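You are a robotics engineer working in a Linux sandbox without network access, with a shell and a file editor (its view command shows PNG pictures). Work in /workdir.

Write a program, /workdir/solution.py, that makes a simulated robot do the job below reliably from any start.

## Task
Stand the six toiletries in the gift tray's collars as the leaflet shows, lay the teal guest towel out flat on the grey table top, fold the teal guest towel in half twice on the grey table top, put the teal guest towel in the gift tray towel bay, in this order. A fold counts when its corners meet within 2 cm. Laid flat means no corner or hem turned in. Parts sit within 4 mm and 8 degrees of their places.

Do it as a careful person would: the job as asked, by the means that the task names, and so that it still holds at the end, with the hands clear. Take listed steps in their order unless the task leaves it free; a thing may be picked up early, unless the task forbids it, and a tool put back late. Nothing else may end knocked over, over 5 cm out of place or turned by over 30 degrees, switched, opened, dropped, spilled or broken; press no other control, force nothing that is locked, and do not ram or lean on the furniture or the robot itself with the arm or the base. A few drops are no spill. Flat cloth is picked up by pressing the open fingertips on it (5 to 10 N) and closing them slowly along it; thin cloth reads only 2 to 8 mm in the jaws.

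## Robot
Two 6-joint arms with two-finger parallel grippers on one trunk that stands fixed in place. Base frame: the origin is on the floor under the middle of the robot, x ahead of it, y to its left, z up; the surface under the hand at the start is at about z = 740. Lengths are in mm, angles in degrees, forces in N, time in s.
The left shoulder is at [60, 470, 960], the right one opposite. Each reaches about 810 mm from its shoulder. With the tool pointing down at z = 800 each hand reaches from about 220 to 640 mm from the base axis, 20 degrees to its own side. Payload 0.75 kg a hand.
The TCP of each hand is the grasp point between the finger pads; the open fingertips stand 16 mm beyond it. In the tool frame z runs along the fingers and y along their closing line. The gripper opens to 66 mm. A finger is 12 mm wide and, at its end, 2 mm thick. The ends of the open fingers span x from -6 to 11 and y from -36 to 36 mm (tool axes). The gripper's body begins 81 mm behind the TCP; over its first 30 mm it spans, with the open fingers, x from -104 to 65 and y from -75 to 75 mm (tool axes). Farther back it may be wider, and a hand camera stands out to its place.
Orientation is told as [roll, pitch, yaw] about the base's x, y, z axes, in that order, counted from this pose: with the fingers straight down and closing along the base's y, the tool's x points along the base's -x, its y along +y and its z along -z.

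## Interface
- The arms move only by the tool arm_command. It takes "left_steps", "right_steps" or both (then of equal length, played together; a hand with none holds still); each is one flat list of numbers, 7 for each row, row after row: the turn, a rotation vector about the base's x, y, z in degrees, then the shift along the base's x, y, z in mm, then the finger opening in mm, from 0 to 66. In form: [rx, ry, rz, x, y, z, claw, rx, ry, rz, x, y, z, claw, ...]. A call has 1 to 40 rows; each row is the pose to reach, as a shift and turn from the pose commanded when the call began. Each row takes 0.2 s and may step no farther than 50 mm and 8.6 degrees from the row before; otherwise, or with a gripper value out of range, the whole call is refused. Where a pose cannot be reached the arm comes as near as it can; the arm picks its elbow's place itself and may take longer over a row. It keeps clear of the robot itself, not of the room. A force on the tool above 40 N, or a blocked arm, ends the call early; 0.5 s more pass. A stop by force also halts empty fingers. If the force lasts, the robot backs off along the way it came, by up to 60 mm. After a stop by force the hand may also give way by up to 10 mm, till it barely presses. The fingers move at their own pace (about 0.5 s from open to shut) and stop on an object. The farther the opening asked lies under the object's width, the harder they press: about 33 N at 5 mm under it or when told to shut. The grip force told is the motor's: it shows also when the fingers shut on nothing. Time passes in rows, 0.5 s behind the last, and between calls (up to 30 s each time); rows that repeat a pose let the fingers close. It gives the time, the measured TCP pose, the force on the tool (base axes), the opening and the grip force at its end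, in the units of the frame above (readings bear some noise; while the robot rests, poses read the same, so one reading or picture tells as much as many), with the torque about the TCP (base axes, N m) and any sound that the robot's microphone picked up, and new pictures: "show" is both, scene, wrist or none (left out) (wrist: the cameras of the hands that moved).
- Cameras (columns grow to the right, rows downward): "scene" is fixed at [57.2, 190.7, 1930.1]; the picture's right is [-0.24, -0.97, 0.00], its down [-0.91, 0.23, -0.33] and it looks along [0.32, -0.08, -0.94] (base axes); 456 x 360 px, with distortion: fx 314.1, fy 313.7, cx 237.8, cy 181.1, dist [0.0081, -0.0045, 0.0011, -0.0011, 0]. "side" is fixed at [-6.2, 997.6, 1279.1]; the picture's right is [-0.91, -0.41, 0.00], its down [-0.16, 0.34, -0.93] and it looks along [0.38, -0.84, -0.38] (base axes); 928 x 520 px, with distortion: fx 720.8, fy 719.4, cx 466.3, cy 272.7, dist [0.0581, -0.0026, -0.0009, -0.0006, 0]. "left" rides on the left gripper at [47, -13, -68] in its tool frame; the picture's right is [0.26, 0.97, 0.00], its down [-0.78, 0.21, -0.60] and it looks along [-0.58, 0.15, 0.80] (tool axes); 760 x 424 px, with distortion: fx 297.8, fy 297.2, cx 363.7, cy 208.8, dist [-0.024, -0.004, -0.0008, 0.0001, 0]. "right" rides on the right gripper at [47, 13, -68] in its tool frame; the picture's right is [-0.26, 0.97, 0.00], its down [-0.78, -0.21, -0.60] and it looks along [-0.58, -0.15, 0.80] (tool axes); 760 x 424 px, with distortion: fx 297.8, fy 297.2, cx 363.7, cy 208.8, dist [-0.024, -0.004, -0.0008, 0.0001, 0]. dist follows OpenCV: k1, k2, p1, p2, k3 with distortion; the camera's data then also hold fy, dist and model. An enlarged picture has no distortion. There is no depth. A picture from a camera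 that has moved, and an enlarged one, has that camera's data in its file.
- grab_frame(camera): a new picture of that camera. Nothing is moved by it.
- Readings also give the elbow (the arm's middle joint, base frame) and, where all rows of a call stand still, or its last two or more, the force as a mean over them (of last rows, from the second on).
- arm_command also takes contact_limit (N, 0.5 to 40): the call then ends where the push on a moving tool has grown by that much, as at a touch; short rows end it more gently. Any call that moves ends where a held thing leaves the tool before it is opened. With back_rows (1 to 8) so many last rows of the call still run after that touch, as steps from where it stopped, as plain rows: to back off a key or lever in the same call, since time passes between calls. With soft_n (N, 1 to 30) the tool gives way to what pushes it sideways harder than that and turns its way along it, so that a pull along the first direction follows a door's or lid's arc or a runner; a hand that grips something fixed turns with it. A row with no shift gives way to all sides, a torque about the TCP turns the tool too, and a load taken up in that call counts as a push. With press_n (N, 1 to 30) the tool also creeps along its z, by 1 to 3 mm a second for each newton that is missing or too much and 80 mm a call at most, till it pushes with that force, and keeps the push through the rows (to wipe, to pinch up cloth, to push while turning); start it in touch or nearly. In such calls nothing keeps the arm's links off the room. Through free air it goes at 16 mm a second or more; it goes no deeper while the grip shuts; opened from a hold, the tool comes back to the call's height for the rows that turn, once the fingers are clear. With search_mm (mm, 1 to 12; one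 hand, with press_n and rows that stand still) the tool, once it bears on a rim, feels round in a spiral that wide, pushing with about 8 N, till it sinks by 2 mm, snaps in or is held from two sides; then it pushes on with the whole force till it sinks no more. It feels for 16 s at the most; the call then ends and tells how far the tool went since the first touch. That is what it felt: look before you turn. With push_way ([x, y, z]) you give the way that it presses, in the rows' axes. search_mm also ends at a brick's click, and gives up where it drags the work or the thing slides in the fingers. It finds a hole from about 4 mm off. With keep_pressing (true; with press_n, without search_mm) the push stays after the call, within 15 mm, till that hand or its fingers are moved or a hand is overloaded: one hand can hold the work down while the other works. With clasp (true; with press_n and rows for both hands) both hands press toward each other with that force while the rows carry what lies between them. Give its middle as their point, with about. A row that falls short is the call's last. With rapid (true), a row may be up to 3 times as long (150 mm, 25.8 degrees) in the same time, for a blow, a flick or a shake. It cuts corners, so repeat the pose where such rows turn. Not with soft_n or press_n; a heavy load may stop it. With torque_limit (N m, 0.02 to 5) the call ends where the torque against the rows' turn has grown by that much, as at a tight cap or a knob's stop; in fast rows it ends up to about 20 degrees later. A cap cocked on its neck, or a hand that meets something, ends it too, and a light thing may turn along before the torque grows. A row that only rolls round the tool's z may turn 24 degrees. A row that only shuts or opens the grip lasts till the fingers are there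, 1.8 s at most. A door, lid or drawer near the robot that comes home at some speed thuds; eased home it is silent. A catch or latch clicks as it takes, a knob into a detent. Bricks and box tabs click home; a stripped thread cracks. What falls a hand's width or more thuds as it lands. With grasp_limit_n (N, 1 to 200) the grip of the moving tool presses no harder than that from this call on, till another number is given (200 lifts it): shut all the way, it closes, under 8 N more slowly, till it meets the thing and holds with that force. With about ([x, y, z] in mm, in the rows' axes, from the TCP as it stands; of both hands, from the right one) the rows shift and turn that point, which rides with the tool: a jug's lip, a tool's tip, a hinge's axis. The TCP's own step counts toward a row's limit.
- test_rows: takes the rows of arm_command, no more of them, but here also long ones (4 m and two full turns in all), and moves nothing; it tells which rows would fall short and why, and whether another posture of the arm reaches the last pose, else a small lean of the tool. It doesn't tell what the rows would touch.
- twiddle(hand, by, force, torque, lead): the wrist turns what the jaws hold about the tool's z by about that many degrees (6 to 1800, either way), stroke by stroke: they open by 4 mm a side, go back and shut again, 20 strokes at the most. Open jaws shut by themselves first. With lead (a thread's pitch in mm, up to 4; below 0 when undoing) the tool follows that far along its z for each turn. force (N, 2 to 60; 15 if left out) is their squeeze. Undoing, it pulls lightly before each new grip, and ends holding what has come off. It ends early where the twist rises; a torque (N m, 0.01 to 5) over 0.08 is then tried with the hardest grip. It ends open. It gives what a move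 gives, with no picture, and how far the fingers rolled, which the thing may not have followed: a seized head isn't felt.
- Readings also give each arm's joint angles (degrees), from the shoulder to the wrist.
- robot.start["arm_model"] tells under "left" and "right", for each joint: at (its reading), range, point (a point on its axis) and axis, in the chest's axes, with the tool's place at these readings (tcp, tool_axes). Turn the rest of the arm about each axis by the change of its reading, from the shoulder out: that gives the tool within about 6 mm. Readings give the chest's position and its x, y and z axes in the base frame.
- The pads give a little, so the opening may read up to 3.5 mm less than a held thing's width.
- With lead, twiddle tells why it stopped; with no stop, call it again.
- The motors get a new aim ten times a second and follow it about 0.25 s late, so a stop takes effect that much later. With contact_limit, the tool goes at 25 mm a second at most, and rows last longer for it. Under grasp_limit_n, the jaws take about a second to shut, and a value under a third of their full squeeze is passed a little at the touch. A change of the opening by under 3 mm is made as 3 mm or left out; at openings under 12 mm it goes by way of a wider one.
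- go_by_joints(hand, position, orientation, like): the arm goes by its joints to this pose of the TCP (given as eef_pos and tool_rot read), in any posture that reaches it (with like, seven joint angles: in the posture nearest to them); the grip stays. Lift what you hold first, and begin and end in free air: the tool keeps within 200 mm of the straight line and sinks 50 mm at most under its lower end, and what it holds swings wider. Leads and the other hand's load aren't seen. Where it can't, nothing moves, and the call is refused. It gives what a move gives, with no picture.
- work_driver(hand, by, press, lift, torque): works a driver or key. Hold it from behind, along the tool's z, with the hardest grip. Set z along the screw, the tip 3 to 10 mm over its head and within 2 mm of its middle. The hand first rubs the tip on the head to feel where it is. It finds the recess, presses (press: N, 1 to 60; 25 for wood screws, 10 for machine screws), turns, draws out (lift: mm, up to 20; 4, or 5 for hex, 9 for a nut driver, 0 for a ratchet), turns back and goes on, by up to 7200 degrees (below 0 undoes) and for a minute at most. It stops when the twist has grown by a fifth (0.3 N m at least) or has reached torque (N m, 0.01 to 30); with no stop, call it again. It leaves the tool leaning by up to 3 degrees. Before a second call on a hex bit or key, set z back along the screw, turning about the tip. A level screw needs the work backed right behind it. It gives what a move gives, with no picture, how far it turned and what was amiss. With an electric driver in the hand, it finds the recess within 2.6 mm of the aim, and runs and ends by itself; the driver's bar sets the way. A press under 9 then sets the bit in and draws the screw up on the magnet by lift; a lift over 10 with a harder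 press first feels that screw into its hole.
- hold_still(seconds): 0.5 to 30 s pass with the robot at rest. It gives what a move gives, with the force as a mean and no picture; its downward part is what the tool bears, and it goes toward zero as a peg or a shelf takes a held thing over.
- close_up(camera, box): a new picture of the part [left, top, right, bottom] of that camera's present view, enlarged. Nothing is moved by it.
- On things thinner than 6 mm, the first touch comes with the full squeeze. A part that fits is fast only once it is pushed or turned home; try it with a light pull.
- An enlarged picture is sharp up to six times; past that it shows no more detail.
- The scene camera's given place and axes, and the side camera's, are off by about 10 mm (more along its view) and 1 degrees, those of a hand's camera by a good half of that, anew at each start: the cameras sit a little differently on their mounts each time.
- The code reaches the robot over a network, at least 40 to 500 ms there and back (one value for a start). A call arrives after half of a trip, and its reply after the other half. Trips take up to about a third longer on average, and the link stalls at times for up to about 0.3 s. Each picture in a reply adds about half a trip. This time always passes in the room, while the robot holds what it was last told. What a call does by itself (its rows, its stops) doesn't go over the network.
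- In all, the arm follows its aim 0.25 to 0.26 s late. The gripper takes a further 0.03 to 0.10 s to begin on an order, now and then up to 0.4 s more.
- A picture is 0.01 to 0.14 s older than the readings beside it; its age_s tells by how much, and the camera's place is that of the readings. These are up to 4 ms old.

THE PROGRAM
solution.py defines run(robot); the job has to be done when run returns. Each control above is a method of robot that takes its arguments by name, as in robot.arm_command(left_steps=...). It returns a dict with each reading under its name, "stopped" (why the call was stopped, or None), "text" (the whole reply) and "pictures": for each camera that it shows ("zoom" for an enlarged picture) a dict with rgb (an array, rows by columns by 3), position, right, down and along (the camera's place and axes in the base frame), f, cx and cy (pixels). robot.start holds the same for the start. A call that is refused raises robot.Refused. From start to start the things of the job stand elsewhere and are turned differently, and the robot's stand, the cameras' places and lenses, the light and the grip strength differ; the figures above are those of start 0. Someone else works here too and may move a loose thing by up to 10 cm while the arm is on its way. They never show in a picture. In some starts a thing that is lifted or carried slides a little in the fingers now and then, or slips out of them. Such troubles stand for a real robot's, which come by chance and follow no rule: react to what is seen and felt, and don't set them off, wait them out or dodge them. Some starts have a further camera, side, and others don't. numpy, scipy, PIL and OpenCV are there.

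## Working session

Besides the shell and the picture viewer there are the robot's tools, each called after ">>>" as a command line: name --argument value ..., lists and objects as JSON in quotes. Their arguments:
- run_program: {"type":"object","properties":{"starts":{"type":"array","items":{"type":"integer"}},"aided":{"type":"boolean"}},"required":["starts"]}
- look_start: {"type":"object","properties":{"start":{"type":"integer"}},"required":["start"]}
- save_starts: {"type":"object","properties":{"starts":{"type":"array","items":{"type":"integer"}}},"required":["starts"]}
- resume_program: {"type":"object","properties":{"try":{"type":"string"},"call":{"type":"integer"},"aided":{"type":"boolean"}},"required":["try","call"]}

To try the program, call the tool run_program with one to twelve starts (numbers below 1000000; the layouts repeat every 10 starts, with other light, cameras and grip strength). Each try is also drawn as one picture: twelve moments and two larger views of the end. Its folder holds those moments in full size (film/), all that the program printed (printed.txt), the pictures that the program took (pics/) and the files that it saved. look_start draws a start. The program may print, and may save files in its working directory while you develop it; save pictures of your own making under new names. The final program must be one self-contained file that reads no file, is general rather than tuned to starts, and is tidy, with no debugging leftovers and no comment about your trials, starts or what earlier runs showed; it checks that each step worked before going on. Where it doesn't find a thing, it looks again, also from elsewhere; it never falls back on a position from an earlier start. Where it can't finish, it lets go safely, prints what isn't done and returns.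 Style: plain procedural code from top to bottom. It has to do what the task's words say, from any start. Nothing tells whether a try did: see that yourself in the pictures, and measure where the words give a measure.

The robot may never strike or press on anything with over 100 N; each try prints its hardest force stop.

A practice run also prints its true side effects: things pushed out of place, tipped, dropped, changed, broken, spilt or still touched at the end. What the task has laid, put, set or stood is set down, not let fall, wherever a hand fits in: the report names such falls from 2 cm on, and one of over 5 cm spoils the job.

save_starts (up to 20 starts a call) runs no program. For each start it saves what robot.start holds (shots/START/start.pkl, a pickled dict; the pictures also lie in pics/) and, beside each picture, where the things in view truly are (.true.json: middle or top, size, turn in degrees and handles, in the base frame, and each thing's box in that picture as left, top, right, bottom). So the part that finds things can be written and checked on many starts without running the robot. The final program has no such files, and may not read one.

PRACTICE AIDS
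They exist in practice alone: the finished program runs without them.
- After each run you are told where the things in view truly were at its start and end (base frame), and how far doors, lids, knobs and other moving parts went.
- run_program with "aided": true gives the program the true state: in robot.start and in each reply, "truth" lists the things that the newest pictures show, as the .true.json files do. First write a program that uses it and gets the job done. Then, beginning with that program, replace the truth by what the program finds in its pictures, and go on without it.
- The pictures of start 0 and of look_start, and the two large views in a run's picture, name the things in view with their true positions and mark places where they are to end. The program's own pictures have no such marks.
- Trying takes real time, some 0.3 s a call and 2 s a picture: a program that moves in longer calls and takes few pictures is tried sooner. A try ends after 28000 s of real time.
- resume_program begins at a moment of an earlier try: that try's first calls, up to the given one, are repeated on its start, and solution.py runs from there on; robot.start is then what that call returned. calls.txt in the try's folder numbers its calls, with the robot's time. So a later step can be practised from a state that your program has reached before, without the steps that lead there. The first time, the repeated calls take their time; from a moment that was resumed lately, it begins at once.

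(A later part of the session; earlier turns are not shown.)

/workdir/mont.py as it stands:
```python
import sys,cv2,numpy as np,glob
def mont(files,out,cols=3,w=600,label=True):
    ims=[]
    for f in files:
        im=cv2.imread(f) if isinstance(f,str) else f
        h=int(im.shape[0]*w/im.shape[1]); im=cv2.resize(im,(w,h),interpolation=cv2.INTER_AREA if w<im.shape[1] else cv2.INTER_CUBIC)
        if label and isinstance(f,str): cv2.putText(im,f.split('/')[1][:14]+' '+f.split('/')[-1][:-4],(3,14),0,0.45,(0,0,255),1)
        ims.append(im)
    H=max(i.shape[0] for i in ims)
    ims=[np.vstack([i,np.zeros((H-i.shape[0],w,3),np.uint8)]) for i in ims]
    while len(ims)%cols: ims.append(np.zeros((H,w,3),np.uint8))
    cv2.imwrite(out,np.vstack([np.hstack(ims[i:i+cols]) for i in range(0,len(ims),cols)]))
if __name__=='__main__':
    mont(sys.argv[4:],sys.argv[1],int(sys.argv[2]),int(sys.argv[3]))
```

```bash
cd /workdir; cat src/g_items.py
```

```text
# ---------------------------------------------------------------- handling the toiletries

FEELERS = np.array([[0, 0, 0], [-1.8, 0, 0], [1.8, 0, 0], [0, 1.5, 0], [0, -1.5, 0], [0, 0, 0], [-3.4, 0, 0],
                    [3.4, 0, 0], [-1.8, 1.3, 0], [1.8, -1.3, 0], [-1.8, -1.3, 0], [1.8, 1.3, 0]])  # aims after a miss


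def span(name, pose, axes):
    """The item's width between the fingers of a hand with these axes."""
    return float(np.ptp(item_points(name) @ pose[1].T @ axes[:, 1]))


def gape(name, pose, axes):
    return min(66.0, span(name, pose, axes) + 26)


def hover(name, pose, hand_at):
    """The pose from which the hand comes down on the item, and sees it."""
    point, axes = hand_at
    clear = max(placed(pose, item_points(name))[:, 2].max() + 20, TABLE + 85)
    return point - unit(axes[:, 2] - Z) * (clear - point[2]) / -unit(axes[:, 2] - Z)[2] + 12 * axes[:, 0], axes


def reach_cost(hand, name, pose, hand_at, points):
    """How awkward it is for the open hand to be on the item like this; None if it cannot be."""
    spare = min(slack(hand, hand_at), slack(hand, hover(name, pose, hand_at)))
    if spare < 3 or min(trunk_gap(hand, hand_at), trunk_gap(hand, hover(name, pose, hand_at))) < -10:
        return None
    boxes = hand_boxes(None, gape(name, pose, hand_at[1]))
    room = min(clearance(here, boxes, points) for here in (hand_at, hover(name, pose, hand_at)))
    if room < 3 or clearance(hand_at, [(boxes[0][0], PALM)], S["heap"]) < 3:
        return None
    failures = sum(length(step_between(hand_at, other)) < 25 for other in S["failed poses"])
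    return (abs(read_joints(hand, hand_at)[5]) / 60 + max(0, 25 - room) / 5 + max(0, 15 - spare) / 6 + 6 * failures
            + max(0, 15 - clearance(hand_at, boxes, S["heap"])) / 5 + max(0, 15 - trunk_gap(hand, hand_at)) / 8)


def by_towel(name, pose):
    return (np.linalg.norm((S["heap"] - pose[0])[:, :2], axis=1) < ITEMS[name]["size"][0] / 2 + 30).any()


def grasps(hand, name, pose):
    """The poses in which the hand can take the item, as (cost, pose), the best first."""
    item, options = ITEMS[name], []
    if abs(pose[1][2, 2]) > 0.9:
        yaws = [(yaw, 0) for yaw in range(0, 360, 15)]
        if name == "soap":
            yaws = [(bearing(pose[1][:, 0]) + yaw, 7 * bool(yaw % 180)) for yaw in range(0, 360, 90)]
        height = min(item["size"][2] - 12, 55) if by_towel(name, pose) else item["grip"]
        pad = middle_of(name, pose) + Z * (height + 6 - item["size"][2] / 2)
        tilts = ((20, 0), (8, 1), (32, 1.5)) if pose[1][2, 2] > 0 else ((45, 0), (30, 2))
        options = [(pad, attitude(yaw, tilt), cost + more) for yaw, more in yaws for tilt, cost in tilts]
    else:
        pad, head = placed(pose, Z * max(0.62 * item["size"][2], 33)), bearing(pose[1][:, 2])
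        pad[2] = max(pad[2], placed(pose, item_points(name))[:, 2].min() + 12)
        options = [(pad, attitude(head + about, tilt), cost) for about, tilt, cost in
                   ((180, 45, 0), (0, -35, 0), (0, -25, 3), (180, 20, 12), (180, 0, 12), (0, 0, 12), (0, 20, 12))]
    found, points = [], obstacles(name, heap=False)
    for pad, axes, extra in options:
        hand_at = pad + 6 * axes[:, 2], axes
        cost = reach_cost(hand, name, pose, hand_at, points)
        if cost is not None:
            found.append((cost + extra, hand_at))
    return sorted(found, key=lambda entry: entry[0])


def around(name, pose, margin):
    half = np.array(ITEMS[name]["size"]) / 2 + margin
    return placed(pose, block((-half[0], half[0]), (-half[1], half[1]), (-margin / 2, 2 * half[2] - margin)))


def hidden_by_items(view, but):
    """The pixels that items nearer to the camera than the one named may hide."""
    mask, eye = np.zeros(view["size"][::-1], bool), view["pose"][0]
    for name, pose in S["item"].items():
        in_front = but is None or length(pose[0] - eye) < length(S["item"][but][0] - eye)
        if name != but and in_front and ((around(name, pose, 0) - eye) @ view["pose"][1][:, 2]).max() > 30:
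            mask |= grown(hull_mask(view, placed(pose, item_points(name))), 2 * scale_at(view, pose[0]))
    return mask


def examine(hand, name):
    """Look closely at the item where it is thought to be, or else around; tells whether it was made out."""
    known = S["item"][name]
    view = look(hand, around(name, known, 22))
    pose, share = fit_item(view, name, known, 8, [0.5, 0.5, 10, 8, 8, 2] if standing(known) else [3, 3, 10, 8, 8, 4],
                           hidden_by_items(view, name))
    if share < 0.55:
        view = look(hand)
        for lift in (0, 18, 36):
            if share < 0.55:
                fits = [recognise(view, name, place + lift * Z, pixels) for place, pixels in glimpses(view, name)[:2]]
                pose, share = max(fits + [(pose, share)], key=lambda fit: fit[1] - 0.003 * abs(fit[0][0][2] - TABLE))
    if share > 0.25:
        S["item"][name] = band_down(view, pose) if name == "soap" else pose
    return share > 0.45


def feel_grip(hand, view):
    """Measure in the view how the held item now sits in the fingers; tells whether it was made out."""
    (name, grip), (face, hand_in_view) = S["held"][hand], S["face"]
    here = chain(view["pose"], hand_in_view)
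    pose, match = track_face(view, name, chain(here, grip), face, here)
    if match > 0.35:
        S["held"][hand] = name, chain(inverse(here), pose)
        S["item"][name] = pose
    return match > 0.35


def still_holding(hand):
    """Whether the item is still between the fingers; if not, it is noted as lost."""
    name, grip = S["held"][hand]
    S["item"][name] = chain(hand_pose(hand), grip)
    if abs(opening(hand) + 1.5 - span(name, grip, np.eye(3))) < 6:
        return True
    del S["held"][hand]
    del S["item"][name]
    set_claws({hand: 66})
    return False


def upright(pose):
    return pose[0], turn(Z * bearing(pose[1][:, 0]))


def squared(name, grip):
    """The item's pose in the hand once the pads have squared and centred it."""
    up = unit(grip[1][:, 2] * [1, 0, 1])
    broadside = name == "soap" and abs(grip[1][1, 0]) > 0.7
    return (middle_of(name, grip) * [1, 0, 1] - up * ITEMS[name]["size"][2] / 2,
            np.c_[np.cross(Y, up), Y, up] @ turn(Z * 90 * broadside))


def approach(hand, name):
    """Hover over the item until it is where it was thought to be; gives the pose to take it in, or None."""
    for _ in range(4):
        options = grasps(hand, name, S["item"][name])
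        if not options:
            return None
        aimed_at, goal = S["item"][name], options[0][1]
        S["arm"][hand]["claw"] = gape(name, aimed_at, goal[1])
        travel(hand, hover(name, aimed_at, goal), pace=40)
        if length(hand_pose(hand)[0] - hover(name, aimed_at, goal)[0]) > 20:
            S["failed poses"].append(goal)
        seen = examine(hand, name)
        change = step_between(aimed_at, S["item"][name])
        like = [option for _, option in grasps(hand, name, S["item"][name])
                if length(turn_of(option[1] @ goal[1].T)) < 16]
        if seen and like and length(change[3:]) < 12 and length(change[:2]) < 10:
            return min(like, key=lambda option: length(turn_of(option[1] @ goal[1].T)))
    S["ruled out"].append((name, middle_of(name, S["item"].pop(name))))
    return None


def pick(hand, name):
    """Take the item and lift it a little; tells whether the hand has it."""
    goal = approach(hand, name)
    if goal is None:
        return False
    settle({hand: hover(name, S["item"][name], goal)}, within=3)
    stopped = go(hand, goal, pace=14)
    settle({hand: goal}, within=2.5)
    pose, share = fit_item(look(hand, around(name, S["item"][name], 15)), name, S["item"][name], 5, [0.3, 0.3, 5, 4, 4, 1])
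    off = (middle_of(name, pose) - middle_of(name, S["item"][name])) @ goal[1]
    if stopped or length(hand_pose(hand)[0] - goal[0]) > 7:
        S["failed poses"].append(goal)
    elif share > 0.35 and abs(off[0]) < 3.5 and abs(off[1]) < 6:
        gaping = S["arm"][hand]["claw"]
        set_claws({hand: 0}, rows=7)
        here = hand_pose(hand)
        grip = squared(name, chain(inverse(here), upright(pose) if standing(pose) else pose))
        with_cloth = opening(hand) > span(name, grip, np.eye(3)) - 0.6
        if not (with_cloth and by_towel(name, pose)):
            view, S["held"][hand] = look(hand), (name, grip)
            S["face"] = face_of(view, name, chain(here, grip)), chain(inverse(view["pose"]), here)
            go(hand, shifted(hand, 35 * Z), pace=18)
            return still_holding(hand)
        S["failed poses"].append(goal)
        set_claws({hand: gaping}, rows=4)
    go(hand, hover(name, pose, hand_pose(hand)), pace=20)
    return False


def let_go(hand):
    """Open the fingers and draw them off the item."""
    name, grip = S["held"].pop(hand)
    here = hand_pose(hand)
    pose = S["item"][name] = chain(here, grip)
    set_claws({hand: min(66, opening(hand) + 17)}, rows=4)
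    go(hand, hover(name, pose, here), pace=20)


def carry(hand, item_goal):
    """Take the held item to the pose; tells whether it is still held."""
    travel(hand, chain(item_goal, inverse(S["held"][hand][1])), pace=30)
    return still_holding(hand)


def free_spots(name, radius):
    """Bare places on the table, those first that both hands reach well and that have room around them."""
    near = S["tray"][0][0] - TRAY_HALF
    spots = block(np.arange(near + 10, near + 330, 15), np.arange(-300, 450, 15), (TABLE,))
    taken = np.r_[obstacles(name), placed(S["tray"], block(*[np.arange(-120, 121, 40)] * 2, (0,)))]
    room = np.array([np.linalg.norm(taken[:, :2] - spot[:2], axis=1).min() for spot in spots])
    reach = np.max([np.linalg.norm((spots - S["arm"][hand]["shoulder"])[:, :2], axis=1) for hand in HANDS], axis=0)
    merit = np.minimum(room, 70) - 0.6 * np.maximum(reach - 590, 0) - 0.5 * np.maximum(max(near + 40, 290) - spots[:, 0], 0)
    return [spots[i] for i in np.argsort(-merit) if room[i] > radius + 14]


def set_down(hand):
    """Stand the held item on the table, or else lay it there, in such a way that the right hand can take it."""
    name, grip = S["held"][hand]
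    points, best = obstacles(name, heap=False), (np.inf, None)
    stands_at = bearing(-grip[1][::-2, 2])
    tilts = [(wrap(stands_at + more), 15 * bool(more)) for more in (0, 90, -90) if abs(wrap(stands_at + more)) < 80]
    for rank, spot in enumerate(free_spots(name, ITEMS[name]["size"][0 if abs(stands_at) < 50 else 2] / 2)[::2]):
        if best[0] < 3 + rank / 3:
            break
        for tilt, extra in tilts:
            onward = None
            for yaw in range(0, 360, 15):
                axes = attitude(yaw, tilt) @ grip[1]
                pose = spot - at(middle_of(name, (0, axes)), (item_points(name) @ axes[2]).min()), axes
                cost = reach_cost(hand, name, pose, chain(pose, inverse(grip)), points)
                if cost is not None and cost + extra + rank / 3 < best[0]:
                    if onward is None or name == "soap" or extra:
                        onward = min([entry[0] for entry in grasps("right", name, pose)] + [30])
                    best = min(best, (cost + extra + onward + rank / 3, pose), key=lambda entry: entry[0])
    if best[1] is None:
        raise GiveUp("there is no room to set the %s down" % name)
    point, axes = best[1]
    if not carry(hand, (point + 40 * Z, axes)):
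        return
    feel_grip(hand, look(hand))
    for height in (30, 21, 13, 5, -2):
        if go(hand, chain((point + height * Z, axes), inverse(S["held"][hand][1])), pace=5) or force(hand)[2] > 9:
            break
    if still_holding(hand):
        let_go(hand)
        S["item"][name] = at(S["item"][name][0], point[2]), axes


def collar_pose(name, height=0.0):
    """The pose of an item that stands in its collar, or that high over it."""
    return chain(S["tray"], (np.array([COLLAR_ROW, COLLARS[S["collar"][name]][0], TRAY_FLOOR + height]), turn(Z * 90)))


def firm(firmness):
    """Whether a fit fixes the tray both along the table's x and along its y."""
    return np.diag(np.linalg.inv(firmness + np.diag([4] * 3 + [0.04] * 3)))[3:5].max() < 0.9


def follow_tray(view, doubt, firmly=False):
    """Take the tray's pose from the view; tells whether it was made out, and if asked, firmly both ways."""
    hidden = hidden_by_items(view, None) | grown(tint(view["rgb"], TEAL, 2.0) > 0.06, 3)
    best = fit_tray(view, S["tray"], 0, hidden)
    for shift in (0 * Y, 6 * Y, -6 * Y, 14 * Y, -14 * Y):
        if best[1] < 0.88:
            other = fit_tray(view, chain(S["tray"], (shift, np.eye(3))), doubt, hidden)
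            best = other if other[1] > best[1] + 0.04 and (firm(other[2]) or not shift.any()) else best
    pose, share, firmness = best
    if share < 0.58 or (firmly and not firm(firmness)):
        return False
    S["tray"] = pose
    S["item"].update({name: collar_pose(name) for name in S["packed"]})
    return True


def regain_tray():
    """Find the tray again from high above."""
    for yaw, aside in ((30, 0), (-20, 110), (70, -110), (10, -110), (50, 110)):
        axes = attitude(yaw, -5)
        travel("right", pose_to_see("right", S["tray"][0] + aside * axes[:, 1], axes, 440), pace=30)
        if "right" in S["held"] and not still_holding("right"):
            return
        view, last = look("right"), S["tray"]
        for guess in (last, search_tray(view) or last):
            S["tray"] = guess[0], turn(Z * wrap(bearing(guess[1][:, 0]) - bearing(last[1][:, 0]), 90)) @ last[1]
            if follow_tray(view, 30, firmly=True):
                return
        S["tray"] = last
    raise GiveUp("the gift tray is no longer to be seen")


def sight_collar(hand):
    """Hold the item beside its collar and measure the tray; gives the view, or None if the item was lost."""
    name = S["held"][hand][0]
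    for _ in range(3):
        for aside, firmly in (((20, -30, 0), True), ((35, -75, 0), True), ((-5, -50, 0), True), ((-45, -60, 20), True),
                              ((-30, 0, 0), False)):
            point, axes = collar_pose(name, 48)
            pose = point + S["tray"][1] @ aside, axes
            if clearance(chain(pose, inverse(S["held"][hand][1])), hand_boxes(hand, opening(hand)), obstacles()) > 3:
                if not carry(hand, pose):
                    return None
                view = look(hand)
                if follow_tray(view, 8, firmly):
                    return view
        regain_tray()
        if hand not in S["held"]:
            return None
    raise GiveUp("the collar of the %s cannot be seen" % name)


def lower_into_collar(hand, aside):
    """Bring the held item straight down into its collar, or back up if it meets the rim; tells whether it is in."""
    name, grip = S["held"][hand]

    def over_rim(height):
        return chain(chain(collar_pose(name, COLLAR_RIM - TRAY_FLOOR + height), (aside, np.eye(3))), inverse(grip))

    for _ in range(5):
        settle({hand: over_rim(12)}, within=1.2)
        go(hand, over_rim(5), pace=4)
        if length((chain(hand_pose(hand), grip)[0] - chain(over_rim(5), grip)[0])[:2]) < 1.2:
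            break
    free = max(force(hand)[2], 2)
    for height, lag, push in ((-5, 4, 3.5), (-11, 4.5, 5), (TRAY_FLOOR - COLLAR_RIM - 1, 7, 40)):
        go(hand, over_rim(height), pace=4)
        if hand_pose(hand)[0][2] - over_rim(height)[0][2] > lag or force(hand)[2] > free + push:
            go(hand, over_rim(20), pace=10)
            return False
    return True


def insert(hand):
    """Stand the held item in its collar, or else back on the table."""
    name, as_picked = S["held"][hand]
    for _ in range(7):
        view = sight_collar(hand)
        if view is None:
            return
        if not feel_grip(hand, view) or length(step_between(as_picked, S["held"][hand][1])[:3]) > 5:
            break
        go(hand, chain(collar_pose(name, 34), inverse(S["held"][hand][1])), pace=12)
        view, tray = look(hand), S["tray"]
        if not still_holding(hand):
            return
        feel_grip(hand, view)
        if not follow_tray(view, 3) or length(S["tray"][0] - tray[0]) > 5:
            continue
        S["tray"] = nudged(tray, step_between(tray, S["tray"]) / 2)
        home = lower_into_collar(hand, FEELERS[S["misses"].count(name) % len(FEELERS)])
        if not still_holding(hand):
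            return
        if home:
            let_go(hand)
            return
        S["misses"].append(name)
    set_down(hand)


def seated(view, name):
    """Whether the view shows the item standing in its collar."""
    place = collar_pose(name)
    collar = placed(place, np.r_[ITEMS[name]["body"] * [1.4, 1.4, 0], ITEMS[name]["body"] * [1.4, 1.4, 0] + 19 * Z])
    hidden = hull_mask(view, collar) | hull_mask(view, placed(S["tray"], block((DIVIDER + 4,), (-140, 140), (0, 31))))
    pose, share = fit_item(view, name, place, 3, [1.5, 1.5, 2, 2, 2, 2], hidden)
    top = Z * ITEMS[name]["size"][2]
    return share > 0.4 and length(placed(pose, top) - placed(place, top)) < 5


def check_collars(names):
    """Look at the row of collars from over the towel bay, and note which of these items stand in theirs."""
    doubtful = list(names)
    for yaw, distance in ((15, 210), (-15, 240), (35, 190)):
        middle = np.mean([collar_pose(name, 30)[0] for name in doubtful], axis=0)
        axes = attitude(bearing(S["tray"][1][:, 0]) + yaw, 5)
        travel("right", raised(pose_to_see("right", middle, axes, distance), TABLE + 120), pace=30)
        view = look("right")
        if not follow_tray(view, 8):
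            regain_tray()
            continue
        doubtful = [name for name in doubtful if not seated(look("right", around(name, collar_pose(name), 15)), name)]
        if not doubtful:
            break
    for name in names:
        if name in S["packed"]:
            S["packed"].remove(name)
        if name not in doubtful:
            S["packed"].append(name)
            S["item"][name] = collar_pose(name)


def search_item(name):
    """Look for a lost item from ever new standpoints."""
    first = 2 * len(S["ruled out"])
    for number in range(first, first + 10):
        park(HANDS[1 - number % 2])
        note_items([overview(HANDS[number % 2], number // 2)], [name])
        if name in S["item"]:
            return
    raise GiveUp("the %s is nowhere to be seen" % name)


def pack(name):
    """Bring one toiletry into its collar, by way of the table's middle if the right hand cannot reach it."""
    for _ in range(12):
        if name not in S["item"]:
            search_item(name)
        pose = S["item"][name]
        costs = {hand: min([entry[0] for entry in grasps(hand, name, pose)] + [np.inf]) for hand in HANDS}
        hand = "right" if costs["right"] < min(costs["left"] + 5, np.inf) else "left"
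        if costs[hand] == np.inf:
            S["ruled out"].append((name, middle_of(name, S["item"].pop(name))))
            continue
        if hand == "left":
            park("right")
        else:
            view = overview("left")
            note_items([view], [other for other in ITEMS if other not in S["packed"] and other != name])
        if not pick(hand, name):
            continue
        if hand == "left" or not standing(S["item"][name]) or opening(hand) > 46:
            set_down(hand)
            continue
        insert(hand)
        if name in S["item"] and length(S["item"][name][0] - collar_pose(name)[0]) < 15:
            check_collars([name])
            if name in S["packed"]:
                return
    raise GiveUp("the %s could not be stood in its collar" % name)
```

```bash
cd /workdir; cat src/b_vision.py; grep -E "RES|goals|plan|leans|Error|short" runs/069_start11/log.txt; cat t52.py
```

```text
# ---------------------------------------------------------------- pictures

FINGERTIPS = 3.8 * X  # the point between the visible ends of the fingers


def camera_pose(picture):
    u, _, v = np.linalg.svd(np.array([picture["right"], picture["down"], picture["along"]], float).T)
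    return np.array(picture["position"], float), u @ v


def set_up_cameras(robot):
    S["camera"] = {}
    for name in ("scene",) + HANDS:
        picture = robot.start["pictures"][name]
        pose = camera_pose(picture)
        if name in HANDS:
            pose = chain(inverse(forward(name, joints_now(name))), pose)
        S["camera"][name] = dict(given=pose, error=np.zeros(6), lens=lens_of(picture), balance=np.ones(3),
                                 fingers=chain(inverse(pose), (FINGERTIPS, np.eye(3))))


def lens_of(picture):
    return dict(focus=np.array([picture["f"], picture.get("fy", picture["f"])]),
                middle=np.array([picture["cx"], picture["cy"]]),
                dist=np.array(picture.get("dist", np.zeros(5)), float),
                size=np.array(picture["rgb"].shape[1::-1]))


def lens_pose(name, q):
    """Where a camera really is; q is what the joints of a hand's camera read."""
    camera = S["camera"][name]
    if name not in HANDS:
        return nudged(camera["given"], camera["error"])
    axes = turn(camera["error"][:3]) @ camera["given"][1]
    return chain(forward(name, q + S["arm"][name]["offsets"]), (FINGERTIPS - axes @ camera["fingers"][0], axes))


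def view_of(name, picture):
    camera = S["camera"][name]
    q = joints(name, chain(camera_pose(picture), inverse(camera["given"]))) if name in HANDS else None
    rgb = cv2.GaussianBlur(picture["rgb"].astype(np.float32), (0, 0), 0.7)
    return dict(lens_of(picture), name=name, q=q, pose=lens_pose(name, q), raw=rgb,
                rgb=rgb * camera["balance"].astype(np.float32), opening=opening(name) if name in HANDS else None)


def look(name, points=None):
    """A new picture; with points, one that is enlarged as far as it can be to show them all."""
    if points is not None:
        lens = S["camera"][name]["lens"]
        pixels = project(dict(lens, pose=lens_pose(name, joints_now(name) if name in HANDS else None)), points)
        low, high = pixels.min(0), pixels.max(0)
        half = lens["size"] / 2 * max(((high - low) / lens["size"]).max(), 1 / 6)
        if (half < 0.45 * lens["size"]).all():
            middle = np.clip((low + high) / 2, half, lens["size"] - half)
            box = [int(round(v)) for v in (*(middle - half), *(middle + half))]
            return view_of(name, S["robot"].close_up(camera=name, box=box)["pictures"]["zoom"])
    return view_of(name, S["robot"].grab_frame(camera=name)["pictures"][name])


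def learn_balance(view):
    """Take the grey of the table for the camera's white."""
    pixels = view["raw"][::3, ::3].reshape(-1, 3)
    bright = pixels.max(1)
    grey = pixels[(bright > 70) & (bright < 245) & (np.ptp(pixels, axis=1) < 0.22 * bright)]
    if len(grey) > 500:
        S["camera"][view["name"]]["balance"] = np.median(grey.mean(1, keepdims=True) / grey, axis=0)
    view["rgb"] = view["raw"] * S["camera"][view["name"]]["balance"].astype(np.float32)


def project(view, points):
    local = (np.asarray(points, float) - view["pose"][0]) @ view["pose"][1]
    flat = local[..., :2] / np.maximum(local[..., 2:], 1.0)
    x, y = flat[..., 0], flat[..., 1]
    k1, k2, p1, p2, k3 = view["dist"]
    r2 = np.minimum(x * x + y * y, 3.0)
    gain = 1 + r2 * (k1 + r2 * (k2 + r2 * k3))
    bent = np.stack([x * gain + 2 * p1 * x * y + p2 * (r2 + 2 * x * x),
                     y * gain + 2 * p2 * x * y + p1 * (r2 + 2 * y * y)], axis=-1)
    return view["middle"] + view["focus"] * bent


def on_level(view, pixels, z):
    """The points at height z that these pixels show."""
    (fx, fy), (cx, cy) = view["focus"], view["middle"]
    flat = cv2.undistortPoints(np.array(pixels, float).reshape(-1, 1, 2).copy(),
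                               np.array([[fx, 0, cx], [0, fy, cy], [0, 0, 1]]), view["dist"])[:, 0]
    rays = np.c_[flat, np.ones(len(flat))] @ view["pose"][1].T
    points = view["pose"][0] + rays * (z - view["pose"][0][2]) / np.minimum(rays[:, 2:], -0.05)
    return points.reshape(np.shape(pixels)[:-1] + (3,))


def scale_at(view, points):
    """Pixels to the mm at these points."""
    return view["focus"][0] / np.maximum(20.0, (points - view["pose"][0]) @ view["pose"][1][:, 2])


def sample(image, pixels):
    """The image's values at rows of pixels; NaN outside it."""
    return cv2.remap(image, pixels.astype(np.float32), None, cv2.INTER_LINEAR,
                     borderMode=cv2.BORDER_CONSTANT, borderValue=(np.nan,) * 3)


def tint(rgb, hue, narrow=1.5):
    """How strongly each pixel shows the hue: 0 for grey and for other hues, 0.5 for a full colour."""
    r, g, b = rgb[..., 0], rgb[..., 1], rgb[..., 2]
    total = r + g + b + 40
    u, v = (r - (g + b) / 2) / total, 0.866 * (g - b) / total
    cos, sin = np.cos(np.radians(hue)), np.sin(np.radians(hue))
    return np.maximum(u * cos + v * sin - narrow * np.abs(v * cos - u * sin), 0).astype(np.float32)


def brightness(rgb):
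    return np.log(rgb.mean(-1) + 15).astype(np.float32)


def hull_mask(view, points):
    mask = np.zeros(view["size"][::-1], np.uint8)
    pixels = np.clip(project(view, points), -5000, 5000)
    cv2.fillConvexPoly(mask, cv2.convexHull(np.round(pixels * 8).astype(np.int32)), 1, shift=3)
    return mask.astype(bool)


def from_above(view, image, low, high, z, cell):
    """The image laid out over the level z from corner low to corner high; rows go along x, columns along y."""
    xs, ys = np.meshgrid(np.arange(low[0], high[0], cell), np.arange(low[1], high[1], cell), indexing="ij")
    return sample(image, project(view, np.dstack([xs, ys, np.full(xs.shape, z)])))


def grown(mask, pixels):
    size = 2 * int(round(pixels)) + 1
    return cv2.dilate(mask.astype(np.uint8), cv2.getStructuringElement(cv2.MORPH_ELLIPSE, (size, size))) > 0


# ---------------------------------------------------------------- fitting a known shape to its edges

def find_edges(view, pose, edges, reach):
    """Look across each edge, up to reach mm either way, for the steepest drop of its image.
    edges is a list of (image, least drop, points, directions along, directions outward)."""
    found = []
    zoom = max(1.0, 0.5 * view["focus"][0] / S["camera"][view["name"]]["lens"]["focus"][0])
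    for image, least, points, along, outward in edges:
        if len(points) == 0:
            continue
        world = placed(pose, points)
        pixels = project(view, world)
        tangent = unit(project(view, placed(pose, points + along)) - pixels)
        normal = tangent[:, ::-1] * [1, -1]
        normal *= np.sign(np.sum((project(view, placed(pose, points + outward)) - pixels) * normal, 1))[:, None]
        scale = scale_at(view, world)
        half = max(2.0 * zoom, reach * np.median(scale))
        offsets = np.arange(-half - 2 * zoom, half + 2.01 * zoom, 0.5 * zoom)
        profile = sample(image, pixels[:, None] + normal[:, None] * offsets[:, None])
        drop = np.nan_to_num(profile[:, :-4] - profile[:, 4:])
        offsets = offsets[2:-2]
        best = (drop * (1 - 0.4 * (offsets / half)**2)).argmax(1)
        rows, inner = np.arange(len(best)), np.clip(best, 2, len(offsets) - 3)
        weights = np.maximum(drop[rows[:, None], inner[:, None] + np.arange(-2, 3)], 0)**2 + 1e-9
        offset = offsets[inner] + 0.5 * zoom * (weights @ np.arange(-2, 3)) / weights.sum(1)
        good = (drop[rows, best] > least) & (best == inner)
        seen = ~np.isnan(profile[:, len(offsets) // 2 + 2])
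        found.append((points[good], (pixels + normal * offset[:, None])[good], (normal / scale[:, None])[good],
                      seen[seen]))
    return [np.concatenate(part) for part in zip(*found)]


def fit_edges(view, guess, outline, reaches, spread, within=0.8):
    """Fit a shape's pose to the picture. outline(pose) gives its edges, spread how far the guess
    may be off (three turns, three shifts). Returns the pose, the share of the visible outline that
    agrees with it, and how firmly the picture fixes each of the six."""
    step, share, firmness = np.zeros(6), 0.0, np.zeros((6, 6))
    for reach in reaches:
        pose = nudged(guess, step)
        points, targets, normals, seen = find_edges(view, pose, outline(pose), reach)
        if len(points) < 10:
            return pose, 0.0, np.zeros((6, 6))
        noise = max(0.4, reach / 3)

        def misfit(s):
            return np.sum((project(view, placed(nudged(guess, s), points)) - targets) * normals, 1) / noise

        for _ in range(6):
            errors = misfit(step)
            slopes = np.stack([(misfit(step + 0.01 * e) - errors) / 0.01 for e in np.eye(6)], 1)
            weights = 1 / (1 + errors**2)**2
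            firmness = slopes.T @ (slopes * weights[:, None])
            prior = np.diag(1 / np.square(spread))
            step = step - np.linalg.solve(firmness + prior, slopes.T @ (weights * errors) + prior @ step)
        share = np.sum(np.abs(misfit(step)) * noise < within) / max(len(seen), 30)
    return nudged(guess, step), share, firmness


def line_edges(a, b, outward, spacing=6.0):
    a, b = np.array(a, float), np.array(b, float)
    count = max(2, int(length(b - a) / spacing))
    points = a + (b - a) * ((np.arange(count) + 0.5) / count)[:, None]
    return points, np.tile(unit(b - a), (count, 1)), np.tile(outward, (count, 1)).astype(float)


def joined(edge_lists):
    return [np.concatenate(part) for part in zip(*edge_lists)]


def ring(radius, z, count=48):
    angles = np.arange(count) * 2 * np.pi / count
    return np.c_[radius * np.cos(angles), radius * np.sin(angles), np.full(count, z)]


def block(xs, ys, zs):
    return np.array([[x, y, z] for x in xs for y in ys for z in zs], float)


def silhouette(view, pose, corners, spacing=2.0):
    """Edges around a convex shape, as the camera sees it."""
    order = cv2.convexHull(project(view, placed(pose, corners)).astype(np.float32), returnPoints=False)[:, 0]
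    loop = corners[np.r_[order, order[0]]]
    way = np.r_[0, np.cumsum(np.linalg.norm(np.diff(loop, axis=0), axis=1))]
    marks = np.arange(spacing / 2, way[-1], spacing)
    index = np.searchsorted(way, marks) - 1
    along = unit(loop[index + 1] - loop[index])
    points = loop[index] + along * (marks - way[index])[:, None]
    return points, along, unit(points - corners.mean(0))


# ---------------------------------------------------------------- the fingers

FINGER_END = np.array([[11.3, 7, -25], [5.1, 0.5, 0], [5.1, 0, 0], [-5.1, 0, 0], [-9.6, 0, -25]])


def finger_edges(width):
    lines = []
    for side in (-1, 1):
        corners = (FINGER_END + Y * width / 2) * [1, side, 1]
        inside = np.array([0, side * (width / 2 + 3), -14])
        for a, b in ((0, 1), (2, 3), (3, 4)):
            lines.append(line_edges(corners[a], corners[b], unit((corners[a] + corners[b]) / 2 - inside), 1.0))
    return joined(lines)


def find_fingers(hand, views):
    """Where the open fingertips are, seen from the hand's camera, and how well the pictures bear it out."""
    light = np.max([brightness(v["rgb"]) - np.percentile(brightness(v["rgb"]), 75) for v in views], axis=0)
    view = dict(views[0], pose=(np.zeros(3), np.eye(3)))
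    guess = inverse(S["camera"][hand]["given"])
    points, _, outward = edges = finger_edges(opening(hand))
    steps = np.arange(-18, 19, 1.5)
    shifts = block(steps, steps, steps[::2])[:, None]
    soft = cv2.GaussianBlur(np.clip(light, -1.2, -0.3), (0, 0), 2)
    contrast = sum(sign * sample(soft, project(view, placed(guess, shifts + (points + sign * 2.5 * outward)[::4])))
                   for sign in (-1, 1))
    guess = placed(guess, shifts[np.nan_to_num(contrast).sum(1).argmax(), 0]), guess[1]
    dark = -np.minimum(light, -0.2).astype(np.float32)
    pose, share, _ = fit_edges(view, guess, lambda _: [(dark, 0.15, *edges)], (4, 2, 1, 1), [0.2] * 3 + [10] * 3)
    return pose, share


def behind_fingers(view):
    """The pixels of a view that the camera's own fingers hide."""
    mask = np.zeros(view["size"][::-1], bool)
    if view["name"] in HANDS:
        end = np.r_[FINGER_END[1:4], FINGER_END[[1, 3]] + 2.8 * (FINGER_END[[0, 4]] - FINGER_END[[1, 3]])]
        end = np.r_[np.r_[end, end[3:] * [1, 0, 1]] + Y * view["opening"] / 2, end[3:] + 27 * Y]
        for side in (-1, 1):
            corners = (end * [1, side, 1])[:, None] + block((-1, 1), (-0.7, 1.5) if side > 0 else (-1.5, 0.7), (1,))
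            mask |= hull_mask(view, placed(chain(view["pose"], S["camera"][view["name"]]["fingers"]),
                                           corners.reshape(-1, 3)))
    return mask
   goals [('l', [483.0, 137.8], [480.1, 138.0, 749.0], [480.9, 136.5, 743.0])]
   leans [0, 0, 14, 44, 52, 52, 52] False [[-39.0, 50.0, -51.0, 1.0, 86.0, -36.0], [-23.0, 30.0, -18.0, -0.0, 74.0, 25.0], [-2.0, 23.0, -7.0, -0.0, 71.0, 91.0], [19.0, 26.0, -11.0, 1.0, 74.0, 157.0], [37.0, 40.0, -33.0, 2.0, 81.0, -141.0], [37.0, 41.0, -30.0, 2.0, 77.0, -141.0], [37.0, 49.0, -20.0, 2.0, 59.0, -142.0], [28.0, 44.0, -5.0, 19.0, 44.0, -162.0], [11.0, 48.0, 7.0, 66.0, 47.0, 141.0], [-5.0, 52.0, 8.0, 65.0, 58.0, 127.0], [-20.0, 55.0, 2.0, 53.0, 67.0, 126.0], [-23.0, 51.0, 1.0, 50.0, 71.0, 128.0]]
   leans [0, 0, 22, 44, 52, 52, 52] True [[-39.0, 50.0, -51.0, 1.0, 86.0, -36.0], [-23.0, 30.0, -17.0, 1.0, 73.0, -20.0], [-2.0, 22.0, -5.0, 0.0, 69.0, 0.0], [20.0, 25.0, -10.0, -0.0, 71.0, 22.0], [38.0, 40.0, -33.0, -0.0, 80.0, 40.0], [38.0, 40.0, -30.0, -0.0, 76.0, 40.0], [38.0, 49.0, -20.0, -1.0, 58.0, 40.0], [26.0, 43.0, -1.0, 30.0, 38.0, 7.0], [11.0, 47.0, 8.0, 68.0, 44.0, -40.0], [-5.0, 51.0, 9.0, 67.0, 56.0, -54.0], [-20.0, 54.0, 3.0, 54.0, 64.0, -55.0], [-23.0, 50.0, 2.0, 52.0, 68.0, -53.0]]
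   plan (array([450., 500., 740.]), -90.0, [[1, 1, 21, 43, 51]])
RES hang 205 ABCD [[26, 71, 59], [-11, 76, 51], [-20, 63, 48], [-41, 59, 55]] 68.0 8.5
RES s1 60 ABCD [[46, 47, -70], [0, 72, -97], [-17, 67, -96], [-48, 66, -86]] 96.0 8.7
RES s3 30 ABCD [[-50, 77, -85], [-60, 74, -91], [-69, 68, -87], [-84, 75, -69]] 34.0 7.5
RES s4 18 ABCD [[-142, 78, 3], [-155, 77, 8], [-158, 71, 13], [-145, 81, 21]] 17.0 7.5
RES s5 14 ABCD [[-143, 77, 3], [-157, 76, 8], [-159, 71, 14], [-147, 81, 21]] 17.0 7.5
RES free 109 ABCD [[-162, 76, 3], [-176, 75, 8], [-178, 70, 14], [-166, 80, 21]] 17.0 31.6
exec(open('dev.py').read())
import itertools
def layout(l):
    state(f'052_start{ {0:10,1:11,2:12,3:13,4:24,5:13,6:16,7:17,8:18,9:29}[l]}')
    if l==5: S['leaflet']=(np.array([632,-94,740.])-96.5*heading(4),turn(Z*4))
    S['heap']=np.empty((0,3)); S['held']={}
def margin(hand,pose,pts,w=36):
    m=slack(hand,pose)-4
    if m>0: m=min(m,trunk_gap(hand,pose))
    if m>0: m=min(m,clearance(pose,hand_boxes(None,w),pts)-10)
    return m
if __name__=='__main__':
  for l in range(10):
    layout(l); pts=obstacles(); low=pts[pts[:,2]<TABLE+40]
    for sign in (1,-1):
        res=[]
        for yaw,x,y in block(np.arange(-20,21,10),np.arange(335,470,15),np.arange(20,150,15)):
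            way=sign*heading(yaw); across=heading(yaw+90); c=np.array([x,y,TABLE])
            loc=(low-c)@np.array([way,across]).T
            if ((loc[:,0]>-170)&(loc[:,0]<25)&(np.abs(loc[:,1])<190)).any(): continue
            if min((c+a*way+b*across)[0] for a in(-145,10) for b in(-178,178))<S['table edge']+5: continue
            leans=[]
            for h in HANDS[::-1]:
                best=(0,0)
                for lean in (70,60,50,40,30):
                    z=max(14,75*np.sin(np.radians(lean))-97*np.cos(np.radians(lean))+16)
                    ok=[t for t in (0,10,-10,20,30) if margin(h,(c+SIDE[h]*158*across+z*Z,turn(np.cross(Z,way)*lean)@attitude(yaw-SIDE[h]*90,t)),pts)>0]
                    if ok: best=(lean,ok[0]); break
                leans.append(best)
                if not best[0]: break
            if len(leans)==2: res.append((min(a for a,_ in leans)+sum(a for a,_ in leans)/10-sum(abs(t) for _,t in leans)/10-abs(yaw)/10,int(yaw),int(x),int(y),leans))
        print(l,sign,[r[1:] for r in sorted(res,reverse=True)[:3]])
```

```bash
cd /workdir; cat dev.py; cat pv.py; ls shots/0/pics; python3 - <<'E'
import cv2,numpy as np
rows=[]
for k in range(0,12,4):
    rows.append(np.hstack([cv2.imread(f'shots/{s}/pics/000_scene.png') for s in range(k,k+4)]))
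cv2.imwrite('v/a.png',np.vstack(rows))
rows=[]
for k in range(0,12,3):
    rows.append(np.hstack([cv2.resize(cv2.imread(f'shots/{s}/pics/000_left.png'),(570,318)) for s in range(k,k+3)]))
cv2.imwrite('v/b.png',np.vstack(rows))
E
```

```text
import pickle,types,sys,glob,time
exec(''.join(open(f).read() for f in sorted(glob.glob('/workdir/src/[a-y]_*.py'))))
np.set_printoptions(suppress=True,linewidth=200,precision=2)
def tr(r,name):
    for t in r.get('truth') or []:
        if t['name']==name: return t
def boot(start):
    rb=types.SimpleNamespace(start=start); set_up_arms(rb); set_up_cameras(rb); return rb
def draw(view,sets,k=1):
    im=np.clip(view['rgb'],0,255).astype(np.uint8)[...,::-1].copy()
    if k!=1: im=cv2.resize(im,None,fx=k,fy=k,interpolation=cv2.INTER_CUBIC)
    for P,c in sets:
        if len(P)==0: continue
        for u in (project(view,P)+.5)*k-.5:
            if np.abs(u).max()<5000: cv2.circle(im,(int(u[0]*16),int(u[1]*16)),12,c,-1,cv2.LINE_AA,4)
    return im
from mont import mont
NAMES={'bath foam':'small bath foam bottle','soap':'rose soap carton','shower gel':'small shower gel bottle','bath oil':'bath oil vial','lip balm':'lip balm stick','body butter':'body butter jar','towel':'teal guest towel','tray':'gift tray','leaflet':'gift set leaflet'}
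def load(run):
    K,s=pickle.load(open(f'/workdir/runs/{run}/keep.pkl','rb')); S.clear(); S.update(s)
    for k in K:
        k['raw']=k['u8'].astype(np.float32); k['rgb']=k['raw']*S['camera'][k['name']]['balance'].astype(np.float32)
    return K
import json
def state(run):
    S.clear(); S.update(pickle.load(open(f'/workdir/runs/{run}/state.pkl','rb')))
def pic(run,f,name=None,op=None):
    p=json.load(open(f'/workdir/runs/{run}/pics/{f}.json')); p['rgb']=cv2.imread(f'/workdir/runs/{run}/pics/{f}.png')[...,::-1].copy()
    v=view_of(name or f.split('_')[1],p)
    if op is not None: v['opening']=op
    return v
import sys,glob,re,cv2,numpy as np
from mont import mont
def pics(run):
    calls=[int(re.match(r'#(\d+)',l).group(1)) for l in open(f'runs/{run}/log.txt') if re.match(r'#\d+ (grab_frame|close_up)',l)]
    fs=sorted([f for f in glob.glob(f'runs/{run}/pics/*.png') if not f.split('/')[-1].startswith('000')],key=lambda f:int(f.split('/')[-1].split('_')[0]))
    return dict(zip(calls,fs)),len(calls),len(fs)
if __name__=='__main__':
    run=sys.argv[3]; P,a,b=pics(run); print(a,b)
    ims=[]
    for n in sys.argv[4:]:
        im=cv2.imread(P[int(n)]); cv2.putText(im,n,(5,30),0,1,(0,255,255),2); ims.append(im)
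    mont(ims,'v/a.png',int(sys.argv[1]),int(sys.argv[2]))
000_left.json
000_left.png
000_left.true.json
000_right.json
000_right.png
000_right.true.json
000_scene.json
000_scene.png
000_scene.true.json
000_side.json
000_side.png
000_side.true.json
```

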